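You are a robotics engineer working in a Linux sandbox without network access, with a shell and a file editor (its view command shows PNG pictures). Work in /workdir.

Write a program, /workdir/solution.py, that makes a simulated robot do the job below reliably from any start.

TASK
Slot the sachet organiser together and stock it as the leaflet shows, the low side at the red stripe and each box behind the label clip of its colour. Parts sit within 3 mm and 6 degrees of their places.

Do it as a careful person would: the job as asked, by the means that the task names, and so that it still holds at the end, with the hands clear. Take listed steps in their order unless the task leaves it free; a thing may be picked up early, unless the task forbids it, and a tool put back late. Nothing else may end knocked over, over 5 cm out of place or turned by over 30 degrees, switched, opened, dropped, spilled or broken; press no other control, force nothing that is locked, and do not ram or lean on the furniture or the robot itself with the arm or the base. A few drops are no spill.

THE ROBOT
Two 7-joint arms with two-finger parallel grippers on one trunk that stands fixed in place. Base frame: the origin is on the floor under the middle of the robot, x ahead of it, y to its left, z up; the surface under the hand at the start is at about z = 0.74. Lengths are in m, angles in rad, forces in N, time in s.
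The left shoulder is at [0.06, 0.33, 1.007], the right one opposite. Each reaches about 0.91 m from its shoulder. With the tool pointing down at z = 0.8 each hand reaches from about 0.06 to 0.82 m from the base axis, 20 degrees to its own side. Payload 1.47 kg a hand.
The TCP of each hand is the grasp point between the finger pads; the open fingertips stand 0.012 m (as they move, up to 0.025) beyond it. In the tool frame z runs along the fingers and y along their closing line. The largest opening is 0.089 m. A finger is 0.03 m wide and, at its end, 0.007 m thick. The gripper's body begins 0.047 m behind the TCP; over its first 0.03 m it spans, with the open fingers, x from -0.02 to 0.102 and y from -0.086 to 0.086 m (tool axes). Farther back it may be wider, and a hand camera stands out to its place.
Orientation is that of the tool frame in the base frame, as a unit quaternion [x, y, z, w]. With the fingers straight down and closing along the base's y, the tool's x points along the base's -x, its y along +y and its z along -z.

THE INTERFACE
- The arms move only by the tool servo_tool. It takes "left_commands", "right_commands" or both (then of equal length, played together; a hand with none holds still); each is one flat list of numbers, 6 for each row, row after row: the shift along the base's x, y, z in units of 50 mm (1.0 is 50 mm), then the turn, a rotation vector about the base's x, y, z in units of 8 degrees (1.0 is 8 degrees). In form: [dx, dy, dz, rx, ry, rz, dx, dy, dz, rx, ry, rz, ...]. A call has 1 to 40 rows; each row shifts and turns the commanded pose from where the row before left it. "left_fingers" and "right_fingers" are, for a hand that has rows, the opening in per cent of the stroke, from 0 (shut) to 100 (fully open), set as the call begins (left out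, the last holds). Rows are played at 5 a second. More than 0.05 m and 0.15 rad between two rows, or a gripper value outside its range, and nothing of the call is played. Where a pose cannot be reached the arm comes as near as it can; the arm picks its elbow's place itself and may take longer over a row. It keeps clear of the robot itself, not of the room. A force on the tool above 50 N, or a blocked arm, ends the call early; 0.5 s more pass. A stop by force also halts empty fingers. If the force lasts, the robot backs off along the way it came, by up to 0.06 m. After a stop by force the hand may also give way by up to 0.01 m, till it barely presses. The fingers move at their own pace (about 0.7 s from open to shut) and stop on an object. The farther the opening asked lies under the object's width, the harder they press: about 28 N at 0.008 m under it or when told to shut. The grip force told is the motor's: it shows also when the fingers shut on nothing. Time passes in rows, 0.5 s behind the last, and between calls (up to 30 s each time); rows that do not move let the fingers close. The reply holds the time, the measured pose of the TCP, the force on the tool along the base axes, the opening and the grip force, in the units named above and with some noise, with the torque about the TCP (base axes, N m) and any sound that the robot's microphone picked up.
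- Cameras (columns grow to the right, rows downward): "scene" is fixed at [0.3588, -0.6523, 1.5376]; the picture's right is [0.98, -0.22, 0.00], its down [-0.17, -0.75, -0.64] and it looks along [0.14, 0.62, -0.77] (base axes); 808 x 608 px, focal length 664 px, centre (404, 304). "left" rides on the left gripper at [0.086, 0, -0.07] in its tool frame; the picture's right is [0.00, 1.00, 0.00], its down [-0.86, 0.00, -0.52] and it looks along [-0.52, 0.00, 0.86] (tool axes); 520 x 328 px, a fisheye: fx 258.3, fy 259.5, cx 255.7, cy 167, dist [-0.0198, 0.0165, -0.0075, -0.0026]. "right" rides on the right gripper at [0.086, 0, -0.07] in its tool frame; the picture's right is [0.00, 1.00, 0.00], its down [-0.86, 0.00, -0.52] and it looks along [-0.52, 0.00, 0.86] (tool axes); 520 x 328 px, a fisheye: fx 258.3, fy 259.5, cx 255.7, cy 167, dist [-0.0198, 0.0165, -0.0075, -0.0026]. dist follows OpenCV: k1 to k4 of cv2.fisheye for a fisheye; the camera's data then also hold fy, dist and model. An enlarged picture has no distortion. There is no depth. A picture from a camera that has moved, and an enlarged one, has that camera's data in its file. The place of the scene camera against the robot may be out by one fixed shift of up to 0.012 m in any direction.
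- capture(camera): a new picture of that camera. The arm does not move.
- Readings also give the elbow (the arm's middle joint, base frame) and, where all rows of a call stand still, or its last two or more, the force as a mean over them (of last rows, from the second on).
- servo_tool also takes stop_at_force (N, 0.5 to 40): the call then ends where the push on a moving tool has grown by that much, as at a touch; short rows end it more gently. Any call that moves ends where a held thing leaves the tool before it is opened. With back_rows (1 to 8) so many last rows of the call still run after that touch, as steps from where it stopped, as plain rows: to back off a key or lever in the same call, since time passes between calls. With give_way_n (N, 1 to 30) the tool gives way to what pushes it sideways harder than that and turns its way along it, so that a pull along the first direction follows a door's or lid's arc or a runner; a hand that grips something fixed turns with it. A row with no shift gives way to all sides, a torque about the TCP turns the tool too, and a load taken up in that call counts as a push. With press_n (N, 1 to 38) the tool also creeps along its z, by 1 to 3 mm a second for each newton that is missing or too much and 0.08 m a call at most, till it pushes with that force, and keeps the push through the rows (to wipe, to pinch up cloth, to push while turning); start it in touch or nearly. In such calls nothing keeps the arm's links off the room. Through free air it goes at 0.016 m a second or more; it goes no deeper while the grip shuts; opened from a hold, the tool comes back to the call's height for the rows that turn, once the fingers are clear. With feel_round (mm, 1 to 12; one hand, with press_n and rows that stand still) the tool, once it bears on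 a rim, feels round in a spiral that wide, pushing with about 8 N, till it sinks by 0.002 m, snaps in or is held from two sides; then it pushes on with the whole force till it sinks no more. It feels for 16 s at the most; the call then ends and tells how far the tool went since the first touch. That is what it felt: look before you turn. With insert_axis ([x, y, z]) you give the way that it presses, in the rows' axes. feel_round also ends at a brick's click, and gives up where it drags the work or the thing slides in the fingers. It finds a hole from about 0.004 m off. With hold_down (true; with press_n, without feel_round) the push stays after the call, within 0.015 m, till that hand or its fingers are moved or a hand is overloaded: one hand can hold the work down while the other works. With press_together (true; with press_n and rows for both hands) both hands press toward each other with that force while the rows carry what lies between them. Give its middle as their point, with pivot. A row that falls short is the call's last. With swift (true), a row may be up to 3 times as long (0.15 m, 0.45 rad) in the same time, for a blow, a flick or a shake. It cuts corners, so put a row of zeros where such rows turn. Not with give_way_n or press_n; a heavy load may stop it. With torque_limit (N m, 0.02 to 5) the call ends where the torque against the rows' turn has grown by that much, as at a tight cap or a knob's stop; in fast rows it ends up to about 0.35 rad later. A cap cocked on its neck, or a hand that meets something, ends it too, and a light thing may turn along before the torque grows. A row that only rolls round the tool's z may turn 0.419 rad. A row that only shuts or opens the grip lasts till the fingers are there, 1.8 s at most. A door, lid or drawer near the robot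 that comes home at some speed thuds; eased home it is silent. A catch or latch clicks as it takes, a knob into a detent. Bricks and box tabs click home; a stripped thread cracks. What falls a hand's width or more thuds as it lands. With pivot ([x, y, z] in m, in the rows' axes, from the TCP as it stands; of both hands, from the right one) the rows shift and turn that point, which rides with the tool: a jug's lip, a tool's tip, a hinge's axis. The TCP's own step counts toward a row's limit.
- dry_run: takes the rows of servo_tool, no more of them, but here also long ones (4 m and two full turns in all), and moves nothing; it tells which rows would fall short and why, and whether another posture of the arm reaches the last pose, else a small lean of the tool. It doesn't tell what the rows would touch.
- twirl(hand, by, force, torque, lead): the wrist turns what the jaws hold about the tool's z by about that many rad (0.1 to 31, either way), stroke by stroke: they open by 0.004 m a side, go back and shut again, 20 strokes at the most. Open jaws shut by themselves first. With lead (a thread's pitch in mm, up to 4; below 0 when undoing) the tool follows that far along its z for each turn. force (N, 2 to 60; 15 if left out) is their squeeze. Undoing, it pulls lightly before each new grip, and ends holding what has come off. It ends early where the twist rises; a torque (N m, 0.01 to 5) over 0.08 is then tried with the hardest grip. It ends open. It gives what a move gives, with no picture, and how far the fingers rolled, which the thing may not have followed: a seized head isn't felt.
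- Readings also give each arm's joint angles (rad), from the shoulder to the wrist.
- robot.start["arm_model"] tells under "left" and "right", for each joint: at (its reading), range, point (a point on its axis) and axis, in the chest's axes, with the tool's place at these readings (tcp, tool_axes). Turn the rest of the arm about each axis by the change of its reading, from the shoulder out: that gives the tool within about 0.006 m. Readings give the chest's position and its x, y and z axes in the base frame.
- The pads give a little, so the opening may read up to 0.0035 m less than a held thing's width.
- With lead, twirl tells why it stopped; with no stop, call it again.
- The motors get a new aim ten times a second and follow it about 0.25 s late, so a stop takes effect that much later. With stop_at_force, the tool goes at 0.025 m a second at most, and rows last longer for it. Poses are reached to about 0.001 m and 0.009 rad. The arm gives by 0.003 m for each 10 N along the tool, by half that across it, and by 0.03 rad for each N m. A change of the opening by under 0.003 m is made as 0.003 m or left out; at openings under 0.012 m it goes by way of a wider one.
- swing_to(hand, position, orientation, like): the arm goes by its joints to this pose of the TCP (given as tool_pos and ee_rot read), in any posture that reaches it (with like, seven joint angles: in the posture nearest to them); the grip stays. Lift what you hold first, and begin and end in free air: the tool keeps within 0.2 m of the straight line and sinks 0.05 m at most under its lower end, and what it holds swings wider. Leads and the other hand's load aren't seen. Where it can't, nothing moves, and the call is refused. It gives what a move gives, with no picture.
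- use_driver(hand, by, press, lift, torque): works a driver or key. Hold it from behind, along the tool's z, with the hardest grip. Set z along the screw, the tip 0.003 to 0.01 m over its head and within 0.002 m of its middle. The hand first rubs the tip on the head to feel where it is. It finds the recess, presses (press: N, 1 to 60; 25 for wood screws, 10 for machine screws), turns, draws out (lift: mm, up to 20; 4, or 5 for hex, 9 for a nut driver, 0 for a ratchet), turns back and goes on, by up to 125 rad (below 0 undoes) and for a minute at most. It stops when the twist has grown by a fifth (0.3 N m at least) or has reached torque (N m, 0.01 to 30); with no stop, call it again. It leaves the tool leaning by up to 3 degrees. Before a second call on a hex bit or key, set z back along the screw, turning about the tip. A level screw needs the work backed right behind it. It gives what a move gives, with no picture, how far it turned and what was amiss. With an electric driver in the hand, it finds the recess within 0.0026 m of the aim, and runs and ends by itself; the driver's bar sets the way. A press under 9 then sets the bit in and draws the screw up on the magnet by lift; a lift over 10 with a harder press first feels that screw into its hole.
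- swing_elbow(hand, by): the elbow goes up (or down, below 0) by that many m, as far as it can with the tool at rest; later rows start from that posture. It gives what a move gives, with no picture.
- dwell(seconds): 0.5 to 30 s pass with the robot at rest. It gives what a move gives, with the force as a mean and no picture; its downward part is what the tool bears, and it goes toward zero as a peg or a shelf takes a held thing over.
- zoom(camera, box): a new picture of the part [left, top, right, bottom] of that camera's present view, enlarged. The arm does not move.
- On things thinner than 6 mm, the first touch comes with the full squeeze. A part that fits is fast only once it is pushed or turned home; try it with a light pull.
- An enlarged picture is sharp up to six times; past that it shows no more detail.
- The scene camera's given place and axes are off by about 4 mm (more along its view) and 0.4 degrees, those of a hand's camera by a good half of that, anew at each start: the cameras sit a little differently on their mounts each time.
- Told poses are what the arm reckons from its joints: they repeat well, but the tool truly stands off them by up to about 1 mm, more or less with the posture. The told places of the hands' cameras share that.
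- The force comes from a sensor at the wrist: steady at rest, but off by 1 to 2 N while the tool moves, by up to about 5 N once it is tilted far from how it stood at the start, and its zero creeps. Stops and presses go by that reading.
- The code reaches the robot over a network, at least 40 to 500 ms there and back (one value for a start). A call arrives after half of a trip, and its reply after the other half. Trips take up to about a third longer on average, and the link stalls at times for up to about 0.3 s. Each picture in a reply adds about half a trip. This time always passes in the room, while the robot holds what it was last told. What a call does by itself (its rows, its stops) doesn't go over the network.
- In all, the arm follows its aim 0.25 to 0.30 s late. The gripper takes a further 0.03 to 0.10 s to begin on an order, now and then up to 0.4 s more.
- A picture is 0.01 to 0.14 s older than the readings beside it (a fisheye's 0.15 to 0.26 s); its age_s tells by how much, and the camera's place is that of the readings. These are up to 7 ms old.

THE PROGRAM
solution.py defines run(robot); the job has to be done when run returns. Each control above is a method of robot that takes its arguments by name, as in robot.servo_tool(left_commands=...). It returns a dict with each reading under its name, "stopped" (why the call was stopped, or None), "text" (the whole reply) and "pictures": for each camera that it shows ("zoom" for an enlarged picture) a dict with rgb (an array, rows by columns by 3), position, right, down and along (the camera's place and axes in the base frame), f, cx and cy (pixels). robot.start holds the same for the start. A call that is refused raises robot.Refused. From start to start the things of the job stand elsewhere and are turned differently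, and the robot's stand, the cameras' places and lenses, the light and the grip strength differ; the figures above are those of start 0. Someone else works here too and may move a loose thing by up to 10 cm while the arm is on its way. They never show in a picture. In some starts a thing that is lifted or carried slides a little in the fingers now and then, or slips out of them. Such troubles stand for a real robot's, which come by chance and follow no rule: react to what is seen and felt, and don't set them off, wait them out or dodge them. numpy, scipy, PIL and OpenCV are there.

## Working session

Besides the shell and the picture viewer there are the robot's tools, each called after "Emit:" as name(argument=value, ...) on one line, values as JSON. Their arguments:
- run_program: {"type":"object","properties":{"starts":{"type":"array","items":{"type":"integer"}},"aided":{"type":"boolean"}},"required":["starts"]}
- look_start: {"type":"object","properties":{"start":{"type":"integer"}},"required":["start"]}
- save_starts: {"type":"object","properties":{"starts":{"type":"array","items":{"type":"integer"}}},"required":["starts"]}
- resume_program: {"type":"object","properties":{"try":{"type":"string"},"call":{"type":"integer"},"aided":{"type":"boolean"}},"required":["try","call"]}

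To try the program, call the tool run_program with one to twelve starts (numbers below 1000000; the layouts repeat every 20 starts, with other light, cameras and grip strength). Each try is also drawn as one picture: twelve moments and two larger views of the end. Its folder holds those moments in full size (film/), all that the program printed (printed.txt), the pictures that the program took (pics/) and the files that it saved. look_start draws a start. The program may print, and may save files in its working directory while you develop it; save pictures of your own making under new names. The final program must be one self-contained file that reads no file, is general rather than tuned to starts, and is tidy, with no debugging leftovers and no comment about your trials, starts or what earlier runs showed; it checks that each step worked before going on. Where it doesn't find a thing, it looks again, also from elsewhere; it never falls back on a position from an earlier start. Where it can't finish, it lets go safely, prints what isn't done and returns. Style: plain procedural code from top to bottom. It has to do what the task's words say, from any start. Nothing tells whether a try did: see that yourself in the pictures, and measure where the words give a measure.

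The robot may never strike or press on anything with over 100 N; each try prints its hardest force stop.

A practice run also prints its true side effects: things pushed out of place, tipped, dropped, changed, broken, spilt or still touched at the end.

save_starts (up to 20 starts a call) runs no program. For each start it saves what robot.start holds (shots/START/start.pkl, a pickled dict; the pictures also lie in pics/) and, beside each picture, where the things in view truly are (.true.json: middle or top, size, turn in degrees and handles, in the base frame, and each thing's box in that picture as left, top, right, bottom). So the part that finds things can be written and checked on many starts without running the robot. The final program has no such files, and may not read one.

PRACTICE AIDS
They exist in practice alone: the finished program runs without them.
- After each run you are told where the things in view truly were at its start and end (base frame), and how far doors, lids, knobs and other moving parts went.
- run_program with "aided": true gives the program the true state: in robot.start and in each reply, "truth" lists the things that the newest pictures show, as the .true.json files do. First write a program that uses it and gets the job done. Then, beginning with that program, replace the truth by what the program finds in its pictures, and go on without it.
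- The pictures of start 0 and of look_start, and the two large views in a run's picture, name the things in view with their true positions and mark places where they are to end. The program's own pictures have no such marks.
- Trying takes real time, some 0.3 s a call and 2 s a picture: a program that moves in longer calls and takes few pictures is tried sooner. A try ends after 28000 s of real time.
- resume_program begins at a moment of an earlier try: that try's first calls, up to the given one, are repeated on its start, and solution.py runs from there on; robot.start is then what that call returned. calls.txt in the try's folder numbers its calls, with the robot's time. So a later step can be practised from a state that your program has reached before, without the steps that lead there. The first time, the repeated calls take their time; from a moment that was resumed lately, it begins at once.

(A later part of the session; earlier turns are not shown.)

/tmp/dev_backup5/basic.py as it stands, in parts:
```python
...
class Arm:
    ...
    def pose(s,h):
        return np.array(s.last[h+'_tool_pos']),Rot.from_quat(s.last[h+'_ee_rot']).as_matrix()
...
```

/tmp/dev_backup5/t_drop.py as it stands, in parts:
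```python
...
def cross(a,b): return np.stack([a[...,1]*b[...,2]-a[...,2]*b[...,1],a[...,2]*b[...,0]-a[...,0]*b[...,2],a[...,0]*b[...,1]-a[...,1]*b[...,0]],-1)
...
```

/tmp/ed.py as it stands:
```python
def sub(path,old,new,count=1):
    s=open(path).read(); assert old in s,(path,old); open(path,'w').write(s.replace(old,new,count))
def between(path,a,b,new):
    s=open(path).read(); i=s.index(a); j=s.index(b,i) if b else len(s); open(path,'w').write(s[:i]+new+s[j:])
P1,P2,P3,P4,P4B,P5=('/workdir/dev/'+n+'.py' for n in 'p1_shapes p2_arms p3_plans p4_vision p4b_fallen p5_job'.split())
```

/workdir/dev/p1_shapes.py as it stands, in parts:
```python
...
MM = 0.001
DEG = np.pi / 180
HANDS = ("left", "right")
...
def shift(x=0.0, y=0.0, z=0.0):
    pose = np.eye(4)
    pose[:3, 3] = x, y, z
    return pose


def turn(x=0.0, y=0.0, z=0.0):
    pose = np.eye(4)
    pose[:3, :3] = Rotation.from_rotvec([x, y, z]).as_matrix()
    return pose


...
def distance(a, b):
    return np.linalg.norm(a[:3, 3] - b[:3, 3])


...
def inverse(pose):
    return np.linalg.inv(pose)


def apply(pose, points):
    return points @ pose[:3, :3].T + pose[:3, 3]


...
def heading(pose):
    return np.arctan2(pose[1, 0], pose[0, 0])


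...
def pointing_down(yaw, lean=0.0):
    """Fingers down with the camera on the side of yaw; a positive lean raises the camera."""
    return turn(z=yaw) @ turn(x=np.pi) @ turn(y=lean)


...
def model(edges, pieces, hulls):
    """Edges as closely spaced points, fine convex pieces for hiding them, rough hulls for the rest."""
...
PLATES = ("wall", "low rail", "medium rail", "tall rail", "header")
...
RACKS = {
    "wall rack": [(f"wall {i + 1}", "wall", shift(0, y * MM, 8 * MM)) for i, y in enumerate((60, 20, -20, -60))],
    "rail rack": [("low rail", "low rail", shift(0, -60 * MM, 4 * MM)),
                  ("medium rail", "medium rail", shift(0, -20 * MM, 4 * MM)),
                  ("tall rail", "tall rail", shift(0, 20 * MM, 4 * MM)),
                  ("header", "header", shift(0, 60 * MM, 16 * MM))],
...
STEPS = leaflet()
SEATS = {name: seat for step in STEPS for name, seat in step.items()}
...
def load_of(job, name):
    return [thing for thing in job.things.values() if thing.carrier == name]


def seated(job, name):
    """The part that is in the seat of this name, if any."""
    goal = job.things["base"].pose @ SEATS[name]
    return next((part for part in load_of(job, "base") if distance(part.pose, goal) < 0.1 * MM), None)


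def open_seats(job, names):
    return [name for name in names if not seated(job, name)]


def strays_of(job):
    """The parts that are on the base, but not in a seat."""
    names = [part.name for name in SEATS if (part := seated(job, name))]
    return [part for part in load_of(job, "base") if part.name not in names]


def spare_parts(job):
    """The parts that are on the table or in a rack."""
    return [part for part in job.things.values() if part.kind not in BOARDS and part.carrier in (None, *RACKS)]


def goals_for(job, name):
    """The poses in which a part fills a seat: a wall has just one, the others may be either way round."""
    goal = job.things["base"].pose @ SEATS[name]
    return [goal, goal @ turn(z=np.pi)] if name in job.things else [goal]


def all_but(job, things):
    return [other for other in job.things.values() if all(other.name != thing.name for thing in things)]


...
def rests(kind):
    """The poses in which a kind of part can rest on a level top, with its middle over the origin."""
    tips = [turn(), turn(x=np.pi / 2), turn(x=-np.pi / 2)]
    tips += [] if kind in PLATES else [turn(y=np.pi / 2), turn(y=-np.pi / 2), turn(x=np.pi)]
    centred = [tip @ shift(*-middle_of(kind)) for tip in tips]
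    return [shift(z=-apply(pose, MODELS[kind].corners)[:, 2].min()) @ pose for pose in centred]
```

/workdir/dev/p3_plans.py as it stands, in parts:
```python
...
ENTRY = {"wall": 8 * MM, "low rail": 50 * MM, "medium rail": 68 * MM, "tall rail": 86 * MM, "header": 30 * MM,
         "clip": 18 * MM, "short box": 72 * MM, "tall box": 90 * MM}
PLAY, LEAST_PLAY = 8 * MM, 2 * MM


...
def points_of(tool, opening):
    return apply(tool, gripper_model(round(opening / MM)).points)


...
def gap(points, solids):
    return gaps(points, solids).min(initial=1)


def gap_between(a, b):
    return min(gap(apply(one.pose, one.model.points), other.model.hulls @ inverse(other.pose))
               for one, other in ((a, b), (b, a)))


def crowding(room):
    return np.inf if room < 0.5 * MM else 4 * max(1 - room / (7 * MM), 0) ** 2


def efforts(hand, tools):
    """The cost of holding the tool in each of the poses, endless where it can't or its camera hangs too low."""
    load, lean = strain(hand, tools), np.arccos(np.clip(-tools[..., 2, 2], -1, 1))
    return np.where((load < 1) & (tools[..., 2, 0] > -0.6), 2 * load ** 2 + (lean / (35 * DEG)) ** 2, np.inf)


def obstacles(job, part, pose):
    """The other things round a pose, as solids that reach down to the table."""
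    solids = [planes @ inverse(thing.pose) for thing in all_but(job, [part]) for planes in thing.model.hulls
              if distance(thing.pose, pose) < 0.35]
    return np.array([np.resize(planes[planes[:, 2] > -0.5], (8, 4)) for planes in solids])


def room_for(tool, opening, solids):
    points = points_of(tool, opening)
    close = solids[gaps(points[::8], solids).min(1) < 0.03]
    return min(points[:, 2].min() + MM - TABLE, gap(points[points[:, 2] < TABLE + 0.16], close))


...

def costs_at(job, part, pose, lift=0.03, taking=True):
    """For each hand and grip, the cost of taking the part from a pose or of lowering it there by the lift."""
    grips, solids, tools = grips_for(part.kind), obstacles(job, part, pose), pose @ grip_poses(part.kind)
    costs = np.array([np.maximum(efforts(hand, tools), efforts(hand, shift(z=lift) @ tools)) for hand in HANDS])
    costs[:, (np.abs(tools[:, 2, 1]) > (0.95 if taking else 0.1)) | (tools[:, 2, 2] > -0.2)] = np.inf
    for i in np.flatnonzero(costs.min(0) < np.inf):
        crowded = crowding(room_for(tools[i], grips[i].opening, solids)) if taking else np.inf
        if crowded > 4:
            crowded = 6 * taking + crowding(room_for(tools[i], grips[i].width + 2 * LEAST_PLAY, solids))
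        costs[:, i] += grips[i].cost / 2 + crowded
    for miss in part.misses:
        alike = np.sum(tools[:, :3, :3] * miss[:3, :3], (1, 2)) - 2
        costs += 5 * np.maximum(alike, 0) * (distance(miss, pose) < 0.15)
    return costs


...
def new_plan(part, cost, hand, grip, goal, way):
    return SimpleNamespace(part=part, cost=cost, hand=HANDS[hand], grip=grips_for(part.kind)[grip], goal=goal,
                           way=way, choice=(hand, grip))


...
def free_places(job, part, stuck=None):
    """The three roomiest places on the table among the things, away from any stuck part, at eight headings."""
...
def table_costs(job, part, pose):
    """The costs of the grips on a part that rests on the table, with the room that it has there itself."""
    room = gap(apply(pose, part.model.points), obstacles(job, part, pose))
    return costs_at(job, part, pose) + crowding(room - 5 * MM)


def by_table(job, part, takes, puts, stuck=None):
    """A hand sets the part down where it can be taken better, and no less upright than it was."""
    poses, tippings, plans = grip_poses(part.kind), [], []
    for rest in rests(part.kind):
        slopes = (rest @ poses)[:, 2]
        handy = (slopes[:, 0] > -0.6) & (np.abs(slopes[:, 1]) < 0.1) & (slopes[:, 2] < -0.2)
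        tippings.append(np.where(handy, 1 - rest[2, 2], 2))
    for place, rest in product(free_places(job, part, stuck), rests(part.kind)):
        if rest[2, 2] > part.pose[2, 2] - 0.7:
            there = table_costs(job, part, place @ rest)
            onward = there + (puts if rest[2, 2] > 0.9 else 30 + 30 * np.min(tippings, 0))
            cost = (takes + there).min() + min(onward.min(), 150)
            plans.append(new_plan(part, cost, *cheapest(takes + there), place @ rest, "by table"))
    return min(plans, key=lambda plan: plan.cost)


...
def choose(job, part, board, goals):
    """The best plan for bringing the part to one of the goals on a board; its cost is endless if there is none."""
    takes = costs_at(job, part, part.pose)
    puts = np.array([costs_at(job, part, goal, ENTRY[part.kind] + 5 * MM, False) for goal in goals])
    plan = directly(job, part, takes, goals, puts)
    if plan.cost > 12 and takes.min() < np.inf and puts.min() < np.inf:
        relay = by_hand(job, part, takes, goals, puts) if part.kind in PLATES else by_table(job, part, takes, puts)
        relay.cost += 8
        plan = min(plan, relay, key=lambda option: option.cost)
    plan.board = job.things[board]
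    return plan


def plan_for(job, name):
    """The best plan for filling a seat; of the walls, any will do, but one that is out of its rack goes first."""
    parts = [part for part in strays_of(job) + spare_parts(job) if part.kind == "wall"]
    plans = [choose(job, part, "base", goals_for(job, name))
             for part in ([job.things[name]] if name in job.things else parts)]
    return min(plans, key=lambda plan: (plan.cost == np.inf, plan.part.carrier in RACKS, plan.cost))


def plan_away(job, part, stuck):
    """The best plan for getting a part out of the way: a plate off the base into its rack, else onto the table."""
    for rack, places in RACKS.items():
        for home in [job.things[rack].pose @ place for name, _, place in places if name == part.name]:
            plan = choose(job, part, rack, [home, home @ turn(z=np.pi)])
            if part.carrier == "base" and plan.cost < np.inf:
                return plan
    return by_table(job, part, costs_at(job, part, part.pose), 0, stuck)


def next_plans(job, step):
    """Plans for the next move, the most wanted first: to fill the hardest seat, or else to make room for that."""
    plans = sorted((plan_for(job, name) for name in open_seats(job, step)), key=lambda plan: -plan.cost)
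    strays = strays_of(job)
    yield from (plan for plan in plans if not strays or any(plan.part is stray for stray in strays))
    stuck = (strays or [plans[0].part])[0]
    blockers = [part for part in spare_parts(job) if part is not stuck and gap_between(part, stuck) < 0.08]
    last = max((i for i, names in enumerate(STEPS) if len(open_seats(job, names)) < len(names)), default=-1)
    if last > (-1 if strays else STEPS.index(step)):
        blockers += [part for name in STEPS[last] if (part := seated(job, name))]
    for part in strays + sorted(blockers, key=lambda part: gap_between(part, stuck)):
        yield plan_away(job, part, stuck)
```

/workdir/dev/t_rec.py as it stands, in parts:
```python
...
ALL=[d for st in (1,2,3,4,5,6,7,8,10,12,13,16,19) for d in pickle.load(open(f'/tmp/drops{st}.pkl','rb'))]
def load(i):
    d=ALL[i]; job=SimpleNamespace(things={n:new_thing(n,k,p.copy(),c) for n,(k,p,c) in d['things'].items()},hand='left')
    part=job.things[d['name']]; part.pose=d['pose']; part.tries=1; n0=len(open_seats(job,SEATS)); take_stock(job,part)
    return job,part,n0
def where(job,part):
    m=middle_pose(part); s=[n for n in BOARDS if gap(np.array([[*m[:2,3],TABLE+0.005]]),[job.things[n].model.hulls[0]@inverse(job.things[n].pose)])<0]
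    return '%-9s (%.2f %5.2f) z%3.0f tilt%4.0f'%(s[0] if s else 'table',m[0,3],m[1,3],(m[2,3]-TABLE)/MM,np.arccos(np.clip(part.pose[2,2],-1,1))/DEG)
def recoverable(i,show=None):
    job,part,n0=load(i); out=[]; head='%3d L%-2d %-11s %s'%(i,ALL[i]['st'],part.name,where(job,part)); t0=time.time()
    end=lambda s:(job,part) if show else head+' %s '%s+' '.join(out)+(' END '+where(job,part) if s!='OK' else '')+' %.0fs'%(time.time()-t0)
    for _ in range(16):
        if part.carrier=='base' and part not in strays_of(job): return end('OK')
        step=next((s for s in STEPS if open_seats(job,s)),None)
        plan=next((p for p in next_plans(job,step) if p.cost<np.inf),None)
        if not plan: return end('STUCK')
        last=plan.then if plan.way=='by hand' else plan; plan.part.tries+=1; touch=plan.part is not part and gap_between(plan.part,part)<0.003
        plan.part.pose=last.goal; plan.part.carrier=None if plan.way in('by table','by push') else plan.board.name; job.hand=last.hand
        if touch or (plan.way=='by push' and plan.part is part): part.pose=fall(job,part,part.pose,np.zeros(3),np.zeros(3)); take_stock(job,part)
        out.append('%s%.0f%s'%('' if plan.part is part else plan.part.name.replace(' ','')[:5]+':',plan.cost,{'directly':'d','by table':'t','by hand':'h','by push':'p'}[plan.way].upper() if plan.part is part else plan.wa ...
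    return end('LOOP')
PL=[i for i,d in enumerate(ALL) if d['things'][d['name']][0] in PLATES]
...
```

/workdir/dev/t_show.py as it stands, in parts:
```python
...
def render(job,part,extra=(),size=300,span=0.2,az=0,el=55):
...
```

View /workdir/pics/t.png

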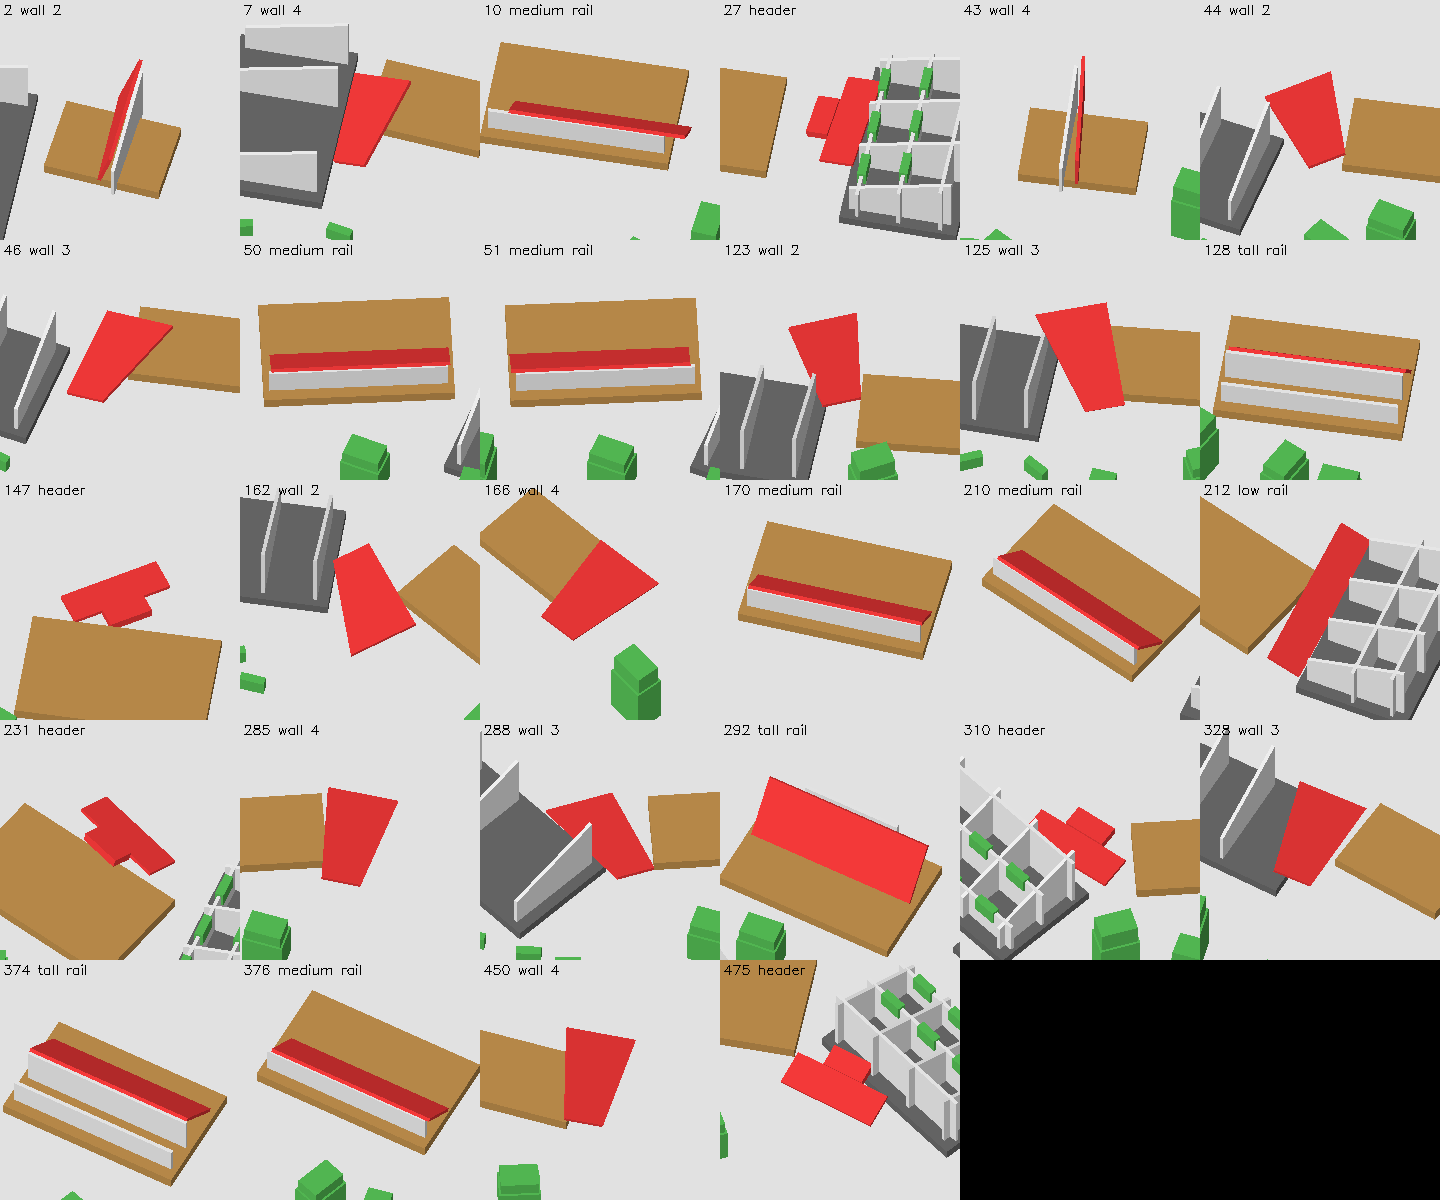

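```bash
cd /workdir; python3 - <<'E'
exec(open('/tmp/ed.py').read())
between(P3,'def next_plans(job, step):',None,'''def pushing_tools(points, way):
    """Poses of a shut hand, turned and tipped in several ways, with its fingertips just behind a part's points."""
    lane = points[np.abs(np.cross(points - points.mean(0), way)[:, 2]) < 8 * MM]
    rear = lane[lane @ way < np.min(lane @ way) + 4 * MM].mean(0)
    for spin, lean in product(range(0, 360, 90), range(-40, 41, 20)):
        tool = pointing_down(np.arctan2(way[1], way[0]) + spin * DEG, lean * DEG)
        hand = points_of(tool, 0)
        tips = hand[hand[:, 2] < hand[:, 2].min() + 5 * MM]
        foot = np.r_[tips[:, :2].mean(0), tips[:, 2].min() + 1.5 * MM] + way * np.ptp(tips @ way) / 2
        yield shift(*rear - foot - 10 * MM * way) @ tool


def by_push(job, part):
    """A hand with shut fingers shoves a fallen part along to where it has more room, or is easier to reach."""
    points, solids = apply(part.pose, part.model.points), obstacles(job, part, part.pose)
    own, plans = part.model.hulls @ inverse(part.pose), [new_plan(part, np.inf, 0, 0, None, "by push")]
    for bearing, length in product(np.arange(0, 360, 30) * DEG, (0.04, 0.08)):
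        way = turn(z=heading(part.pose) + bearing)[:3, 0]
        slides = np.array([shift(*way * t) for t in np.linspace(0, length, 9)])
        rooms, goal = [gap(apply(slide, points), solids) for slide in slides], slides[-1] @ part.pose
        if min(rooms) > min(rooms[0], 0) - 2 * MM and part.carrier not in RACKS and part.tries < MOST_TRIES:
            remote = np.linalg.norm((apply(slides[-1], points.mean(0))[:2] - (0.5, 0)) * (1, 0.35))
            onward = (min(costs_at(job, part, goal).min(), 25) - 100 * min(rooms[-1], 0.05) + 60 * remote
                      + 4 * abs(np.sin(2 * bearing)))
            for tool, hand in product(pushing_tools(points, way), range(2)):
                path = np.array([shift(z=0.04), *slides, shift(*way * (length + 10 * MM))]) @ tool
                cost = onward + efforts(HANDS[hand], path).max() + 3 * shunned(part, part.pose, tool)
                if cost < plans[-1].cost and gap(points_of(tool, 0), own) > 2 * MM:
                    cost += crowding(min(room_for(pose, 0, solids) for pose in path)) / 2
                    if cost < plans[-1].cost:
                        plans.append(new_plan(part, cost, hand, 0, goal, "by push"))
                        plans[-1].path = path
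    return plans[-1]


def room_making(job, stuck, undo):
    """Plans for freeing a part: the parts round it go first where that helps, else a shove does."""
    blockers = [part for part in spare_parts(job) if part is not stuck and gap_between(part, stuck) < 0.08]
    blockers = sorted(blockers + undo, key=lambda part: gap_between(part, stuck))
    plans = [plan for part in blockers if (plan := plan_away(job, part, stuck)).cost < np.inf]
    left = all_but(job, [plan.part for plan in plans] + (load_of(job, "base") if undo else []))
    if costs_at(SimpleNamespace(things=dict(enumerate(left))), stuck, stuck.pose).min() < np.inf:
        yield from plans
    yield by_push(job, stuck)
    yield from plans


def next_plans(job, step):
    """Plans for the next move, the most wanted first: to fill the hardest seat, or else to make room for that."""
    plans = sorted((plan_for(job, name) for name in open_seats(job, step)), key=lambda plan: -plan.cost)
    strays = strays_of(job)
    yield from (plan for plan in plans if not strays or any(plan.part is stray for stray in strays))
    yield from (plan_away(job, stray, stray) for stray in strays)
    last = max((i for i, names in enumerate(STEPS) if len(open_seats(job, names)) < len(names)), default=-1)
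    undo = STEPS[last] if last > (-1 if strays else STEPS.index(step)) else []
    yield from room_making(job, (strays or [plans[0].part])[0], [part for name in undo if (part := seated(job, name))])
''')
sub(P3,'''    for miss in part.misses:
        alike = np.sum(tools[:, :3, :3] * miss[:3, :3], (1, 2)) - 2
        costs += 5 * np.maximum(alike, 0) * (distance(miss, pose) < 0.15)
    return costs
''','''    return costs + shunned(part, pose, tools)
''')
sub(P3,'def costs_at(','''def shunned(part, pose, tools):
    """The cost of being turned like tools that have failed with the part near this pose."""
    return sum(5 * np.maximum(np.sum(tools[..., :3, :3] * miss[:3, :3], (-1, -2)) - 2, 0)
               for miss in part.misses if distance(miss, pose) < 0.15)


def costs_at(''')
sub(P3,'PLAY, LEAST_PLAY = 8 * MM, 2 * MM','PLAY, LEAST_PLAY = 8 * MM, 2 * MM\nMOST_TRIES = 10')
E
sed -i "s/plan.part.carrier=None if plan.way in('by table','by push')/plan.part.carrier=None if plan.way in('by table','by push')/" dev/t_rec.py
S=$(grep -v " OK " /tmp/rr.txt | awk '{print $1}'); echo $S > /tmp/stuck.txt; export OMP_NUM_THREADS=1; (python3 dev/t_rec.py $(echo $S | tr ' ' '\n' | awk 'NR%2') > /tmp/r0.txt 2>&1 & python3 dev/t_rec.py $(echo $S | tr ' ' '\n' | awk 'NR%2==0') 57 61 > /tmp/r1.txt 2>&1; wait); cat /tmp/r0.txt /tmp/r1.txt | sort -n | cut -c1-220
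```

```text
  2 L1  wall 2      wall rack (0.59 -0.22) z 63 tilt  17 OK wall4:0e 17P wall3:0e 15H 6s
  7 L1  wall 4      table     (0.53 -0.12) z 15 tilt 117 STUCK brown:0t yello:0t END table     (0.53 -0.12) z 15 tilt 117 4s
 10 L1  medium rail rail rack (0.45  0.26) z 42 tilt  45 OK 9P lowra:1t 15H 13s
 27 L1  header      table     (0.53  0.09) z 12 tilt  81 OK 15P 9P 15H 2s
 43 L2  wall 4      wall rack (0.61 -0.39) z 65 tilt   1 OK wall3:7e 16P 4D 3s
 44 L2  wall 2      table     (0.60 -0.27) z 11 tilt  90 OK wall3:0e 12P 16H 2s
 46 L2  wall 3      table     (0.56 -0.30) z 16 tilt  79 OK 12P 19H 4s
 50 L2  medium rail rail rack (0.55  0.18) z 39 tilt  51 OK 11P 16H 5s
 51 L2  medium rail rail rack (0.55  0.19) z 39 tilt  53 OK 10P 16H 4s
 57 L2  red clip    table     (0.38 -0.10) z  6 tilt  90 LOOP 49T 49T 49T 49T 49T 49T 49T 49T 49T 49T 49T 49T 49T 49T 49T 49T END table     (0.47  0.09) z  6 tilt  90 58s
 61 L2  yellow clip table     (0.38 -0.21) z  6 tilt  90 OK green:1e brown:0e 10P 49T 16T 1D 8s
123 L4  wall 2      table     (0.76 -0.15) z 11 tilt  97 STUCK wall3:2e wall4:1e END table     (0.76 -0.15) z 11 tilt  97 0s
125 L4  wall 3      table     (0.67 -0.19) z 46 tilt  90 OK wall4:1e 35P 40P 15H 6s
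128 L4  tall rail   rail rack (0.66  0.32) z 53 tilt  35 OK 15P 6D 2s
147 L4  header      table     (0.79  0.36) z  5 tilt  94 STUCK 47P 43P 45P 47P 49P END table     (0.92  0.31) z  5 tilt  94 3s
162 L5  wall 2      table     (0.48 -0.11) z 13 tilt  97 OK wall3:0e wall4:0e 11P 21H 3s
166 L5  wall 4      table     (0.45 -0.34) z 11 tilt 108 OK 32P 16H 3s
170 L5  medium rail rail rack (0.43  0.37) z 40 tilt  48 OK 12P 7D 7s
210 L6  medium rail rail rack (0.65  0.30) z 40 tilt  50 OK 14P 8D 3s
212 L6  low rail    table     (0.67  0.13) z 12 tilt 112 OK 34P 12P pinkc:0t green:0t 15H 13s
231 L6  header      table     (0.78  0.24) z 14 tilt 107 STUCK 43P 44P 45P 46P 43P 45P 47P 50P END table     (0.93  0.28) z  5 tilt  94 4s
285 L8  wall 4      table     (0.70 -0.47) z 10 tilt 106 OK wall3:0e wall2:0e wall1:0e 38P 15H 2s
288 L8  wall 3      table     (0.62 -0.20) z 13 tilt  82 STUCK wall2:0e 15P END table     (0.65 -0.18) z  2 tilt  90 2s
292 L8  tall rail   rail rack (0.68  0.26) z 52 tilt  37 STUCK 35P 36P 35P 36P 35P 36P 35P 36P 35P mediu:0t lowra:2t END rail rack (0.66  0.18) z 51 tilt  39 18s
310 L8  header      table     (0.67 -0.19) z  5 tilt  94 STUCK 18P 16P 16P 16P 16P 16P 16P 16P 16P END table     (0.73 -0.14) z  5 tilt  94 5s
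328 L10 wall 3      table     (0.64 -0.08) z 13 tilt 112 STUCK wall4:1e 33P brown:1t yello:1t yello:0t redcl:0t END table     (0.60 -0.08) z 11 tilt 108 17s
374 L12 tall rail   rail rack (0.71  0.37) z 47 tilt  48 OK 19P 8D 2s
376 L12 medium rail rail rack (0.66  0.37) z 39 tilt  51 OK 16P 7D 3s
450 L16 wall 4      table     (0.63 -0.40) z 11 tilt 109 OK wall2:0e wall3:0e 34P brown:0t 17H 4s
475 L16 header      table     (0.51  0.09) z 14 tilt 107 STUCK  END table     (0.51  0.09) z 14 tilt 107 1s
```

```bash
cd /workdir; cat > /tmp/d1.py <<'E'
import sys; A=sys.argv[1:]; sys.argv=sys.argv[:1]
exec(open('/workdir/dev/t_show.py').read())
ims=[]
for i in map(int,A):
    job,part=recoverable(i,True); takes=costs_at(job,part,part.pose)
    bare=SimpleNamespace(things={}); tb=costs_at(bare,part,part.pose)
    name=part.name if part.name in SEATS else open_seats(job,STEPS[0])[0]
    puts=np.array([costs_at(job,part,g,ENTRY[part.kind]+5*MM,False) for g in goals_for(job,name)])
    print(i,where(job,part),'takes',(takes<np.inf).sum(1),'%.1f'%takes.min(),'bare',(tb<np.inf).sum(1),'puts',(puts<np.inf).sum((0,2)))
    for el in (89,35):
        im=render(job,part,az=0,el=el,span=0.16,size=300); cv2.putText(im,'%d %s'%(i,part.name),(3,14),0,0.45,(0,0,0),1); ims.append(im)
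while len(ims)%4: ims.append(ims[0]*0)
cv2.imwrite('/workdir/pics/t.png',np.vstack([np.hstack(ims[i:i+4]) for i in range(0,len(ims),4)])[...,::-1])
E
OMP_NUM_THREADS=1 python3 /tmp/d1.py 7 288 310 328 475 123
```

```text
7 table     (0.53 -0.12) z 15 tilt 117 takes [0 0] inf bare [ 0 12] puts [181 184]
288 table     (0.65 -0.18) z  2 tilt  90 takes [0 0] inf bare [0 8] puts [ 68 183]
310 table     (0.73 -0.14) z  5 tilt  94 takes [0 8] 3.1 bare [ 0 10] puts [  0 238]
328 table     (0.60 -0.08) z 11 tilt 108 takes [0 0] inf bare [0 0] puts [109 170]
475 table     (0.51  0.09) z 14 tilt 107 takes [0 0] inf bare [0 3] puts [284 222]
123 table     (0.76 -0.15) z 11 tilt  97 takes [0 0] inf bare [0 4] puts [131  79]
```

View /workdir/pics/t.png

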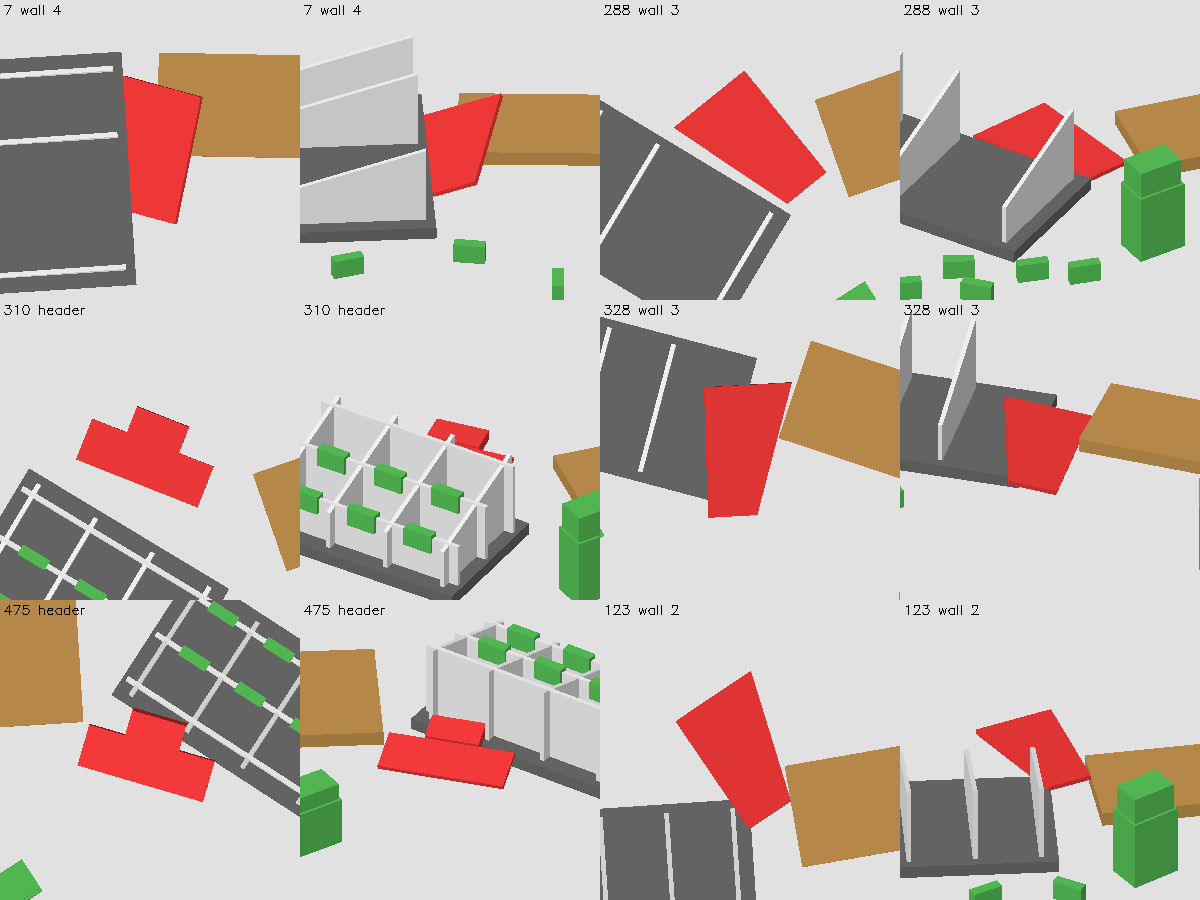

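```bash
cd /workdir; python3 - <<'E'
exec(open('/tmp/ed.py').read())
between(P3,'def pushing_tools(points, way):','def room_making','''def pushing_tools(points, way):
    """Poses of a shut hand with its fingertips just behind a part's points, and how far off its middle each is."""
    tools, lanes = [], []
    for lane, spin, lean in product((0, -12 * MM, 12 * MM), range(0, 360, 45), range(-40, 41, 20)):
        ahead = points[np.argsort(np.abs(np.cross(points - points.mean(0), way)[:, 2] - lane))[:len(points) // 12]]
        rear = ahead[ahead @ way < np.min(ahead @ way) + 4 * MM].mean(0)
        tool = pointing_down(np.arctan2(way[1], way[0]) + spin * DEG, lean * DEG)
        hand = points_of(tool, 0)
        tips = hand[hand[:, 2] < hand[:, 2].min() + 5 * MM]
        foot = np.r_[tips[:, :2].mean(0), tips[:, 2].min() + 1.5 * MM] + way * np.ptp(tips @ way) / 2
        tools.append(shift(*rear - foot - 10 * MM * way) @ tool)
        lanes.append(abs(lane) / (4 * MM) + spin % 90 / 15)
    return np.array(tools), np.array(lanes)


def by_push(job, part):
    """A hand with shut fingers shoves a fallen part along to where it has more room, or is easier to reach."""
    points, solids = apply(part.pose, part.model.points), obstacles(job, part, part.pose)
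    own, best = part.model.hulls @ inverse(part.pose), new_plan(part, np.inf, 0, 0, None, "by push")
    for bearing, length in product(np.arange(0, 360, 15) * DEG, (0.04, 0.08)):
        way = turn(z=heading(part.pose) + bearing)[:3, 0]
        slides = np.array([shift(*way * t) for t in np.linspace(0, length, 9)])
        rooms, goal = [gap(apply(slide, points), solids) for slide in slides], slides[-1] @ part.pose
        x, y, _ = apply(slides[-1], points.mean(0))
        if min(rooms) < min(rooms[0], 0) - 2 * MM or (x - 0.5) * way[0] > 0.2 * abs(way[0]) + 1e-3:
            continue
        tools, costs = pushing_tools(points, way)
        paths = np.array([shift(z=0.04), *slides, shift(*way * (length + 10 * MM))])[:, None] @ tools
        costs = (costs + [efforts(hand, paths[[0, 1, -1]]).max(0) for hand in HANDS] + 3 * shunned(part, goal, tools)
                 + min(costs_at(job, part, goal).min(), 25) - 100 * min(rooms[-1], 0.05)
                 + 60 * np.hypot(x - 0.5, 0.35 * y) + 4 * abs(np.sin(2 * bearing)))
        for hand, i in np.argwhere(costs < best.cost):
            if costs[hand, i] < best.cost and gap(points_of(tools[i], 0), own) > 2 * MM:
                cost = costs[hand, i] + crowding(min(room_for(pose, 0, solids) for pose in paths[:, i])) / 2
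                if cost < best.cost:
                    best = new_plan(part, cost, hand, 0, goal, "by push")
                    best.path = paths[:, i]
    return best


''')
sub(P3,'''    yield by_push(job, stuck)
''','''    if stuck.carrier not in RACKS and stuck.tries < MOST_TRIES:
        yield by_push(job, stuck)
''')
sub(P3,'''        relay.cost += 8
''','''        if relay.cost == np.inf and part.tries < MOST_TRIES:
            relay = by_table(job, part, takes, puts)
        relay.cost += 8
''')
sub(P3,'''            onward = there + (puts if rest[2, 2] > 0.9 else 30 + 30 * np.min(tippings, 0))
''','''            lying = np.min(puts, (0, 2))[::-1, None] if part.kind in PLATES else 30 * np.min(tippings, 0)
            onward = there + (puts if rest[2, 2] > 0.9 else 30 + lying)
''')
sub(P3,'by_table(job, part, costs_at(job, part, part.pose), 0, stuck)','by_table(job, part, costs_at(job, part, part.pose), np.zeros((1, 2, 1)), stuck)')
E
S=$(cat /tmp/stuck.txt); export OMP_NUM_THREADS=1; (python3 dev/t_rec.py $(echo $S | tr ' ' '\n' | awk 'NR%2') > /tmp/r0.txt 2>&1 & python3 dev/t_rec.py $(echo $S | tr ' ' '\n' | awk 'NR%2==0')  61 > /tmp/r1.txt 2>&1; wait); cat /tmp/r0.txt /tmp/r1.txt | sort -n | cut -c1-220
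cat > /tmp/d2.py <<'E'
import sys; sys.argv=sys.argv[:1]
exec(open('/workdir/dev/t_rec.py').read())
job,part,_=load(57)
for k in range(2):
    takes=costs_at(job,part,part.pose); puts=np.array([costs_at(job,part,g,0.023,False) for g in goals_for(job,part.name)])
    print(part.pose.round(2), (takes<np.inf).sum(1),(puts<np.inf).sum(2))
    for j,rest in enumerate(rests('clip')):
        print(rest[2,:3].round(),[round(min((takes+table_costs(job,part,p@rest)).min(),99)) for p in free_places(job,part)])
    p=by_table(job,part,takes,puts); print(p.cost,p.goal.round(2)); part.pose=p.goal
E
python3 /tmp/d2.py
```

```text
  2 L1  wall 2      wall rack (0.59 -0.22) z 63 tilt  17 OK wall4:0e 9P 17H 7s
  7 L1  wall 4      table     (0.53 -0.12) z 15 tilt 117 OK 21P 26H 3s
 10 L1  medium rail rail rack (0.45  0.26) z 42 tilt  45 OK 9P lowra:1t 15H 14s
 27 L1  header      table     (0.53  0.09) z 12 tilt  81 OK 14P 15H 2s
 43 L2  wall 4      wall rack (0.61 -0.39) z 65 tilt   1 OK wall3:7e 14P 29H 4s
 44 L2  wall 2      table     (0.60 -0.27) z 11 tilt  90 OK wall3:0e 12P 16H 2s
 46 L2  wall 3      table     (0.56 -0.30) z 16 tilt  79 OK 12P 19H 4s
 50 L2  medium rail rail rack (0.55  0.18) z 39 tilt  51 OK 11P 16H 5s
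 51 L2  medium rail rail rack (0.55  0.19) z 39 tilt  53 OK 10P 16H 5s
 61 L2  yellow clip table     (0.38 -0.21) z  6 tilt  90 OK green:1e brown:0e 9P 49T 16T 1D 9s
123 L4  wall 2      table     (0.76 -0.15) z 11 tilt  97 STUCK wall3:2e wall4:1e END table     (0.76 -0.15) z 11 tilt  97 0s
125 L4  wall 3      table     (0.67 -0.19) z 46 tilt  90 OK wall4:1e 35P 38P 15H 6s
128 L4  tall rail   rail rack (0.66  0.32) z 53 tilt  35 OK 15P 6D 2s
147 L4  header      table     (0.79  0.36) z  5 tilt  94 OK 48P 48P 47P 22P 17H 1s
162 L5  wall 2      table     (0.48 -0.11) z 13 tilt  97 OK wall3:0e wall4:0e 9P yello:0t 12P 15H 8s
166 L5  wall 4      table     (0.45 -0.34) z 11 tilt 108 OK 32P 16H 3s
170 L5  medium rail rail rack (0.43  0.37) z 40 tilt  48 OK 12P 7D 8s
210 L6  medium rail rail rack (0.65  0.30) z 40 tilt  50 OK 14P 8D 4s
212 L6  low rail    table     (0.67  0.13) z 12 tilt 112 OK 34P 12P pinkc:0t green:0t 15H 14s
231 L6  header      table     (0.78  0.24) z 14 tilt 107 STUCK 43P END table     (0.77  0.20) z 13 tilt 106 1s
285 L8  wall 4      table     (0.70 -0.47) z 10 tilt 106 OK wall3:0e wall2:0e wall1:0e 39P brown:0t 18H 5s
288 L8  wall 3      table     (0.62 -0.20) z 13 tilt  82 OK wall2:0e 14P 19P 23H 2s
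292 L8  tall rail   rail rack (0.68  0.26) z 52 tilt  37 STUCK 35P 36P 35P 36P 35P 36P 35P 36P 35P mediu:0t lowra:2t END rail rack (0.66  0.18) z 51 tilt  39 20s
310 L8  header      table     (0.67 -0.19) z  5 tilt  94 OK 26P 55T 14H 1s
328 L10 wall 3      table     (0.64 -0.08) z 13 tilt 112 STUCK wall4:1e 33P 36P 35P 36P 35P 36P 35P 36P 35P brown:1t yello:1t yello:0t redcl:0t END table     (0.60 -0.08) z 10 tilt 107 52s
374 L12 tall rail   rail rack (0.71  0.37) z 47 tilt  48 OK 19P 8D 2s
376 L12 medium rail rail rack (0.66  0.37) z 39 tilt  51 OK 16P 7D 3s
450 L16 wall 4      table     (0.63 -0.40) z 11 tilt 109 OK wall2:0e wall3:0e 34P brown:0t 17H 4s
475 L16 header      table     (0.51  0.09) z 14 tilt 107 OK 16P 15H 4s
[[ 0.13  0.    0.99  0.37]
 [ 0.99  0.   -0.13 -0.1 ]
 [ 0.    1.   -0.    0.75]
 [ 0.    0.    0.    1.  ]] [7 7] [[133 134]
 [133 134]]
[0. 0. 1.] [99, 99, 99, 99, 99, 99, 99, 99, 99, 99, 99, 99, 99, 99, 99, 99, 99, 99, 99, 99, 99, 99, 99, 99]
[0. 1. 0.] [7, 7, 7, 8, 7, 7, 7, 8, 8, 8, 8, 8, 8, 8, 8, 8, 7, 7, 7, 7, 7, 7, 7, 7]
[ 0. -1.  0.] [99, 99, 99, 99, 99, 99, 99, 99, 99, 99, 99, 99, 99, 99, 99, 99, 99, 99, 99, 99, 99, 99, 99, 99]
[-1.  0.  0.] [99, 99, 99, 99, 99, 99, 99, 99, 99, 99, 99, 99, 99, 99, 99, 99, 99, 99, 99, 99, 99, 99, 99, 99]
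[1. 0. 0.] [99, 99, 99, 99, 99, 99, 99, 99, 99, 99, 99, 99, 99, 99, 99, 99, 99, 99, 99, 99, 99, 99, 99, 99]
[ 0.  0. -1.] [99, 99, 99, 99, 99, 99, 12, 14, 99, 99, 99, 99, 99, 99, 99, 99, 99, 99, 99, 99, 99, 99, 99, 99]
41.162981355932935 [[-0.71 -0.    0.71  0.46]
 [ 0.71 -0.    0.71  0.08]
 [ 0.    1.    0.    0.75]
 [ 0.    0.    0.    1.  ]]
[[-0.71 -0.    0.71  0.46]
 [ 0.71 -0.    0.71  0.08]
 [ 0.    1.    0.    0.75]
 [ 0.    0.    0.    1.  ]] [10  2] [[133 134]
 [133 134]]
[0. 0. 1.] [99, 99, 99, 99, 99, 99, 99, 99, 99, 99, 99, 99, 99, 99, 99, 99, 99, 99, 99, 99, 99, 99, 99, 99]
[0. 1. 0.] [8, 7, 7, 8, 7, 7, 7, 8, 7, 7, 7, 10, 7, 7, 99, 7, 7, 9, 7, 7, 10, 7, 8, 10]
[ 0. -1.  0.] [99, 99, 99, 99, 99, 99, 99, 99, 99, 99, 99, 99, 99, 99, 99, 99, 99, 99, 99, 99, 99, 99, 99, 99]
[-1.  0.  0.] [99, 99, 99, 99, 99, 99, 99, 99, 99, 99, 99, 99, 99, 99, 99, 99, 99, 99, 99, 99, 99, 99, 99, 99]
[1. 0. 0.] [99, 99, 99, 99, 99, 99, 99, 99, 99, 99, 99, 99, 99, 99, 99, 99, 99, 99, 99, 99, 99, 99, 99, 99]
[ 0.  0. -1.] [99, 99, 99, 99, 99, 99, 99, 99, 99, 99, 99, 99, 99, 99, 99, 99, 99, 99, 99, 99, 99, 99, 99, 99]
40.88271689886864 [[-0.71 -0.    0.71  0.46]
 [ 0.71 -0.    0.71  0.08]
 [ 0.    1.    0.    0.75]
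 [ 0.    0.    0.    1.  ]]
```

```bash
cd /workdir; python3 - <<'E'
exec(open('/tmp/ed.py').read())
sub(P3,'(np.abs(slopes[:, 1]) < 0.1) & (slopes[:, 2] < -0.2)','(np.abs(slopes[:, 1]) < 0.1) & (slopes[:, 2] < -0.6)')
E
export OMP_NUM_THREADS=1; cat > /tmp/d3.py <<'E'
import sys; k=int(sys.argv[1]); sys.argv=sys.argv[:1]
exec(open('/workdir/dev/t_rec.py').read())
I=[i for i in range(len(ALL)) if i not in PL]
I=[57]+[i for i in I if where(*load(i)[:2]).startswith('table')][::4]
for i in I[k::2]: print(recoverable(i),flush=True)
E
(timeout 280 python3 /tmp/d3.py 0 > /tmp/r0.txt 2>&1 & timeout 280 python3 /tmp/d3.py 1 > /tmp/r1.txt 2>&1; wait); cat /tmp/r0.txt /tmp/r1.txt | sort -n | cut -c1-160
```

```text
 17 L1  brown clip  table     (0.41 -0.15) z 17 tilt  90 OK 6D 1s
 24 L1  green clip  table     (0.40  0.18) z 11 tilt   0 OK 7D 0s
 30 L1  blue box    table     (0.57  0.12) z 20 tilt  90 OK 18T 1D 3s
 34 L1  pink box    table     (0.34  0.37) z 37 tilt   0 OK redbo:3e 4D 1s
 38 L1  green box   table     (0.35  0.29) z 28 tilt  90 OK 47T 15T 3D 7s
 56 L2  red clip    table     (0.39 -0.18) z 11 tilt 180 LOOP yello:9t 88T 82T 82T 82T 82T 82T 82T 82T 82T 82T 82T 82T 82T 82T 82T END table     (0.32  0.27) z 
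 57 L2  red clip    table     (0.38 -0.10) z  6 tilt  90 OK 51T 16T bluec:1e yello:1e green:1e 1D 8s
 61 L2  yellow clip table     (0.38 -0.21) z  6 tilt  90 OK green:1e brown:0e 9P 50T 16T 1D 8s
 65 L2  brown clip  table     (0.33 -0.09) z  6 tilt  90 OK 21T 1D 3s
 71 L2  blue box    table     (0.50  0.14) z 31 tilt  86 OK 48T 6D 4s
 76 L2  pink box    table     (0.42  0.27) z 37 tilt   0 OK green:3e 3D 1s
 94 L3  red clip    table     (0.35 -0.03) z  6 tilt  90 OK 59T 17T brown:1e yello:1e green:1e 0D 9s
101 L3  green clip  table     (0.39  0.01) z  6 tilt  90 OK 51T 17T 1D 5s
108 L3  brown box   table     (0.38  0.16) z 20 tilt  90 OK 7D 0s
113 L3  yellow box  table     (0.31 -0.18) z 56 tilt   0 OK 1D 0s
117 L3  green box   table     (0.39  0.34) z 32 tilt  76 OK 13T redbo:3e 3D 4s
136 L4  red clip    table     (0.52 -0.12) z  6 tilt  90 OK 22T 1D 3s
141 L4  green clip  table     (0.44 -0.00) z  6 tilt  90 OK 50T 17T 1D 5s
151 L4  blue box    table     (0.47  0.47) z 20 tilt  90 OK 14T 1D 3s
155 L4  green box   table     (0.49  0.22) z 37 tilt   0 OK 6D 1s
159 L4  pink box    table     (0.42  0.30) z 20 tilt  90 OK 17T 5D 3s
178 L5  yellow clip table     (0.30 -0.03) z  6 tilt  90 OK 18T brown:1e green:1e 1D 3s
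185 L5  blue clip   table     (0.40  0.19) z 11 tilt   0 OK 1D 0s
191 L5  blue box    table     (0.31  0.58) z 20 tilt  90 OK 7D 0s
195 L5  red box     table     (0.28 -0.34) z 37 tilt   0 OK green:3e 3D 1s
214 L6  red clip    table     (0.62 -0.38) z 11 tilt   0 OK bluec:9t green:2e 2D 3s
218 L6  green clip  table     (0.47  0.04) z  6 tilt  90 OK 18T redcl:2e brown:2e 1D 4s
224 L6  pink clip   table     (0.45  0.20) z  6 tilt  90 OK 18T 1D 3s
228 L6  blue clip   table     (0.43 -0.16) z  6 tilt  90 OK 52T 17T 1D 5s
235 L6  blue box    table     (0.53  0.51) z 28 tilt  90 OK 13T 1D 3s
240 L6  green box   table     (0.52  0.26) z 20 tilt  90 OK 46T 16T 5D 9s
258 L7  blue clip   table     (0.31  0.01) z 11 tilt   0 OK pinkc:3e 3D 2s
262 L7  green clip  table     (0.33 -0.11) z 11 tilt   0 OK yello:10t redcl:1e brown:1e yello:1e 1D 3s
266 L7  brown clip  table     (0.38 -0.21) z 11 tilt   0 OK 1D 0s
273 L7  brown box   table     (0.45 -0.25) z 20 tilt  90 OK 46T 5D 3s
278 L7  red box     table     (0.41 -0.30) z 20 tilt  90 OK 9D 1s
282 L7  pink box    table     (0.47  0.03) z 45 tilt  70 OK 12D 0s
301 L8  red clip    table     (0.45 -0.02) z 11 tilt   0 OK bluec:1e yello:1e pinkc:1e green:1e 1D 2s
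306 L8  pink clip   table     (0.42 -0.00) z  6 tilt  90 OK 17T green:1e 0D 3s
313 L8  blue box    table     (0.46  0.01) z 20 tilt  90 OK 6D 0s
317 L8  yellow box  table     (0.39 -0.34) z 20 tilt  90 OK 47T 8D 3s
321 L8  red box     table     (0.51 -0.40) z 37 tilt   0 OK 3D 0s
339 L10 blue clip   table     (0.53  0.24) z 11 tilt   0 OK yello:1e 1D 1s
344 L10 green clip  table     (0.54  0.11) z 11 tilt   0 OK 1D 0s
348 L10 brown clip  table     (0.51 -0.03) z 11 tilt   0 OK 0D 0s
354 L10 blue box    table     (0.51  0.49) z 20 tilt  90 OK 13T yello:1e 1D 4s
359 L10 brown box   table     (0.45  0.00) z 56 tilt   0 OK 1D 0s
363 L10 pink box    table     (0.49  0.17) z 20 tilt  90 OK 10D 0s
381 L12 pink clip   table     (0.50  0.22) z 11 tilt   0 OK 16T 8D 2s
385 L12 red clip    table     (0.52 -0.11) z 11 tilt   0 OK 4D 1s
391 L12 yellow clip table     (0.47 -0.01) z 11 tilt   0 OK 1D 0s
400 L12 yellow box  table     (0.42 -0.16) z 56 tilt   0 OK 1D 0s
404 L12 green box   table     (0.40  0.37) z 28 tilt  90 OK 47T 18T pinkb:6e 6D 5s
422 L13 red clip    table     (0.28 -0.00) z 12 tilt  50 OK yello:10t pinkc:2e bluec:1e brown:1e green:0e yello:0e 17P 51T 16T 0D 10s
427 L13 blue clip   table     (0.27  0.15) z  6 tilt  90 OK 50T 16T yello:1e brown:1e green:1e 0D 6s
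433 L13 green clip  table     (0.24  0.17) z 11 tilt   0 OK 1D 0s
439 L13 brown box   table     (0.39 -0.32) z 56 tilt   0 OK 1D 0s
443 L13 pink box    table     (0.34  0.42) z 28 tilt  90 OK 20T 3D 4s
447 L13 green box   table     (0.37  0.25) z 26 tilt  81 OK 47T 8D 3s
465 L16 green clip  table     (0.38  0.05) z 11 tilt   0 OK 1D 1s
469 L16 blue clip   table     (0.42  0.18) z  6 tilt  90 OK 50T 17T redcl:1e 1D 6s
478 L16 blue box    table     (0.34  0.36) z 28 tilt  90 OK 13T 1D 4s
483 L16 pink box    table     (0.47  0.16) z 20 tilt  90 OK 18T 5D 4s
502 L19 red clip    table     (0.44 -0.26) z 11 tilt   0 OK 3D 1s
506 L19 green clip  table     (0.47 -0.02) z  6 tilt  90 OK 17T yello:1e bluec:1e pinkc:0e 0D 4s
513 L19 pink clip   table     (0.42  0.05) z  6 tilt  90 OK 18T 0D 3s
521 L19 brown box   table     (0.45 -0.41) z 56 tilt  39 OK 2D 0s
526 L19 green box   table     (0.43  0.14) z 37 tilt   0 OK 3D 0s
```

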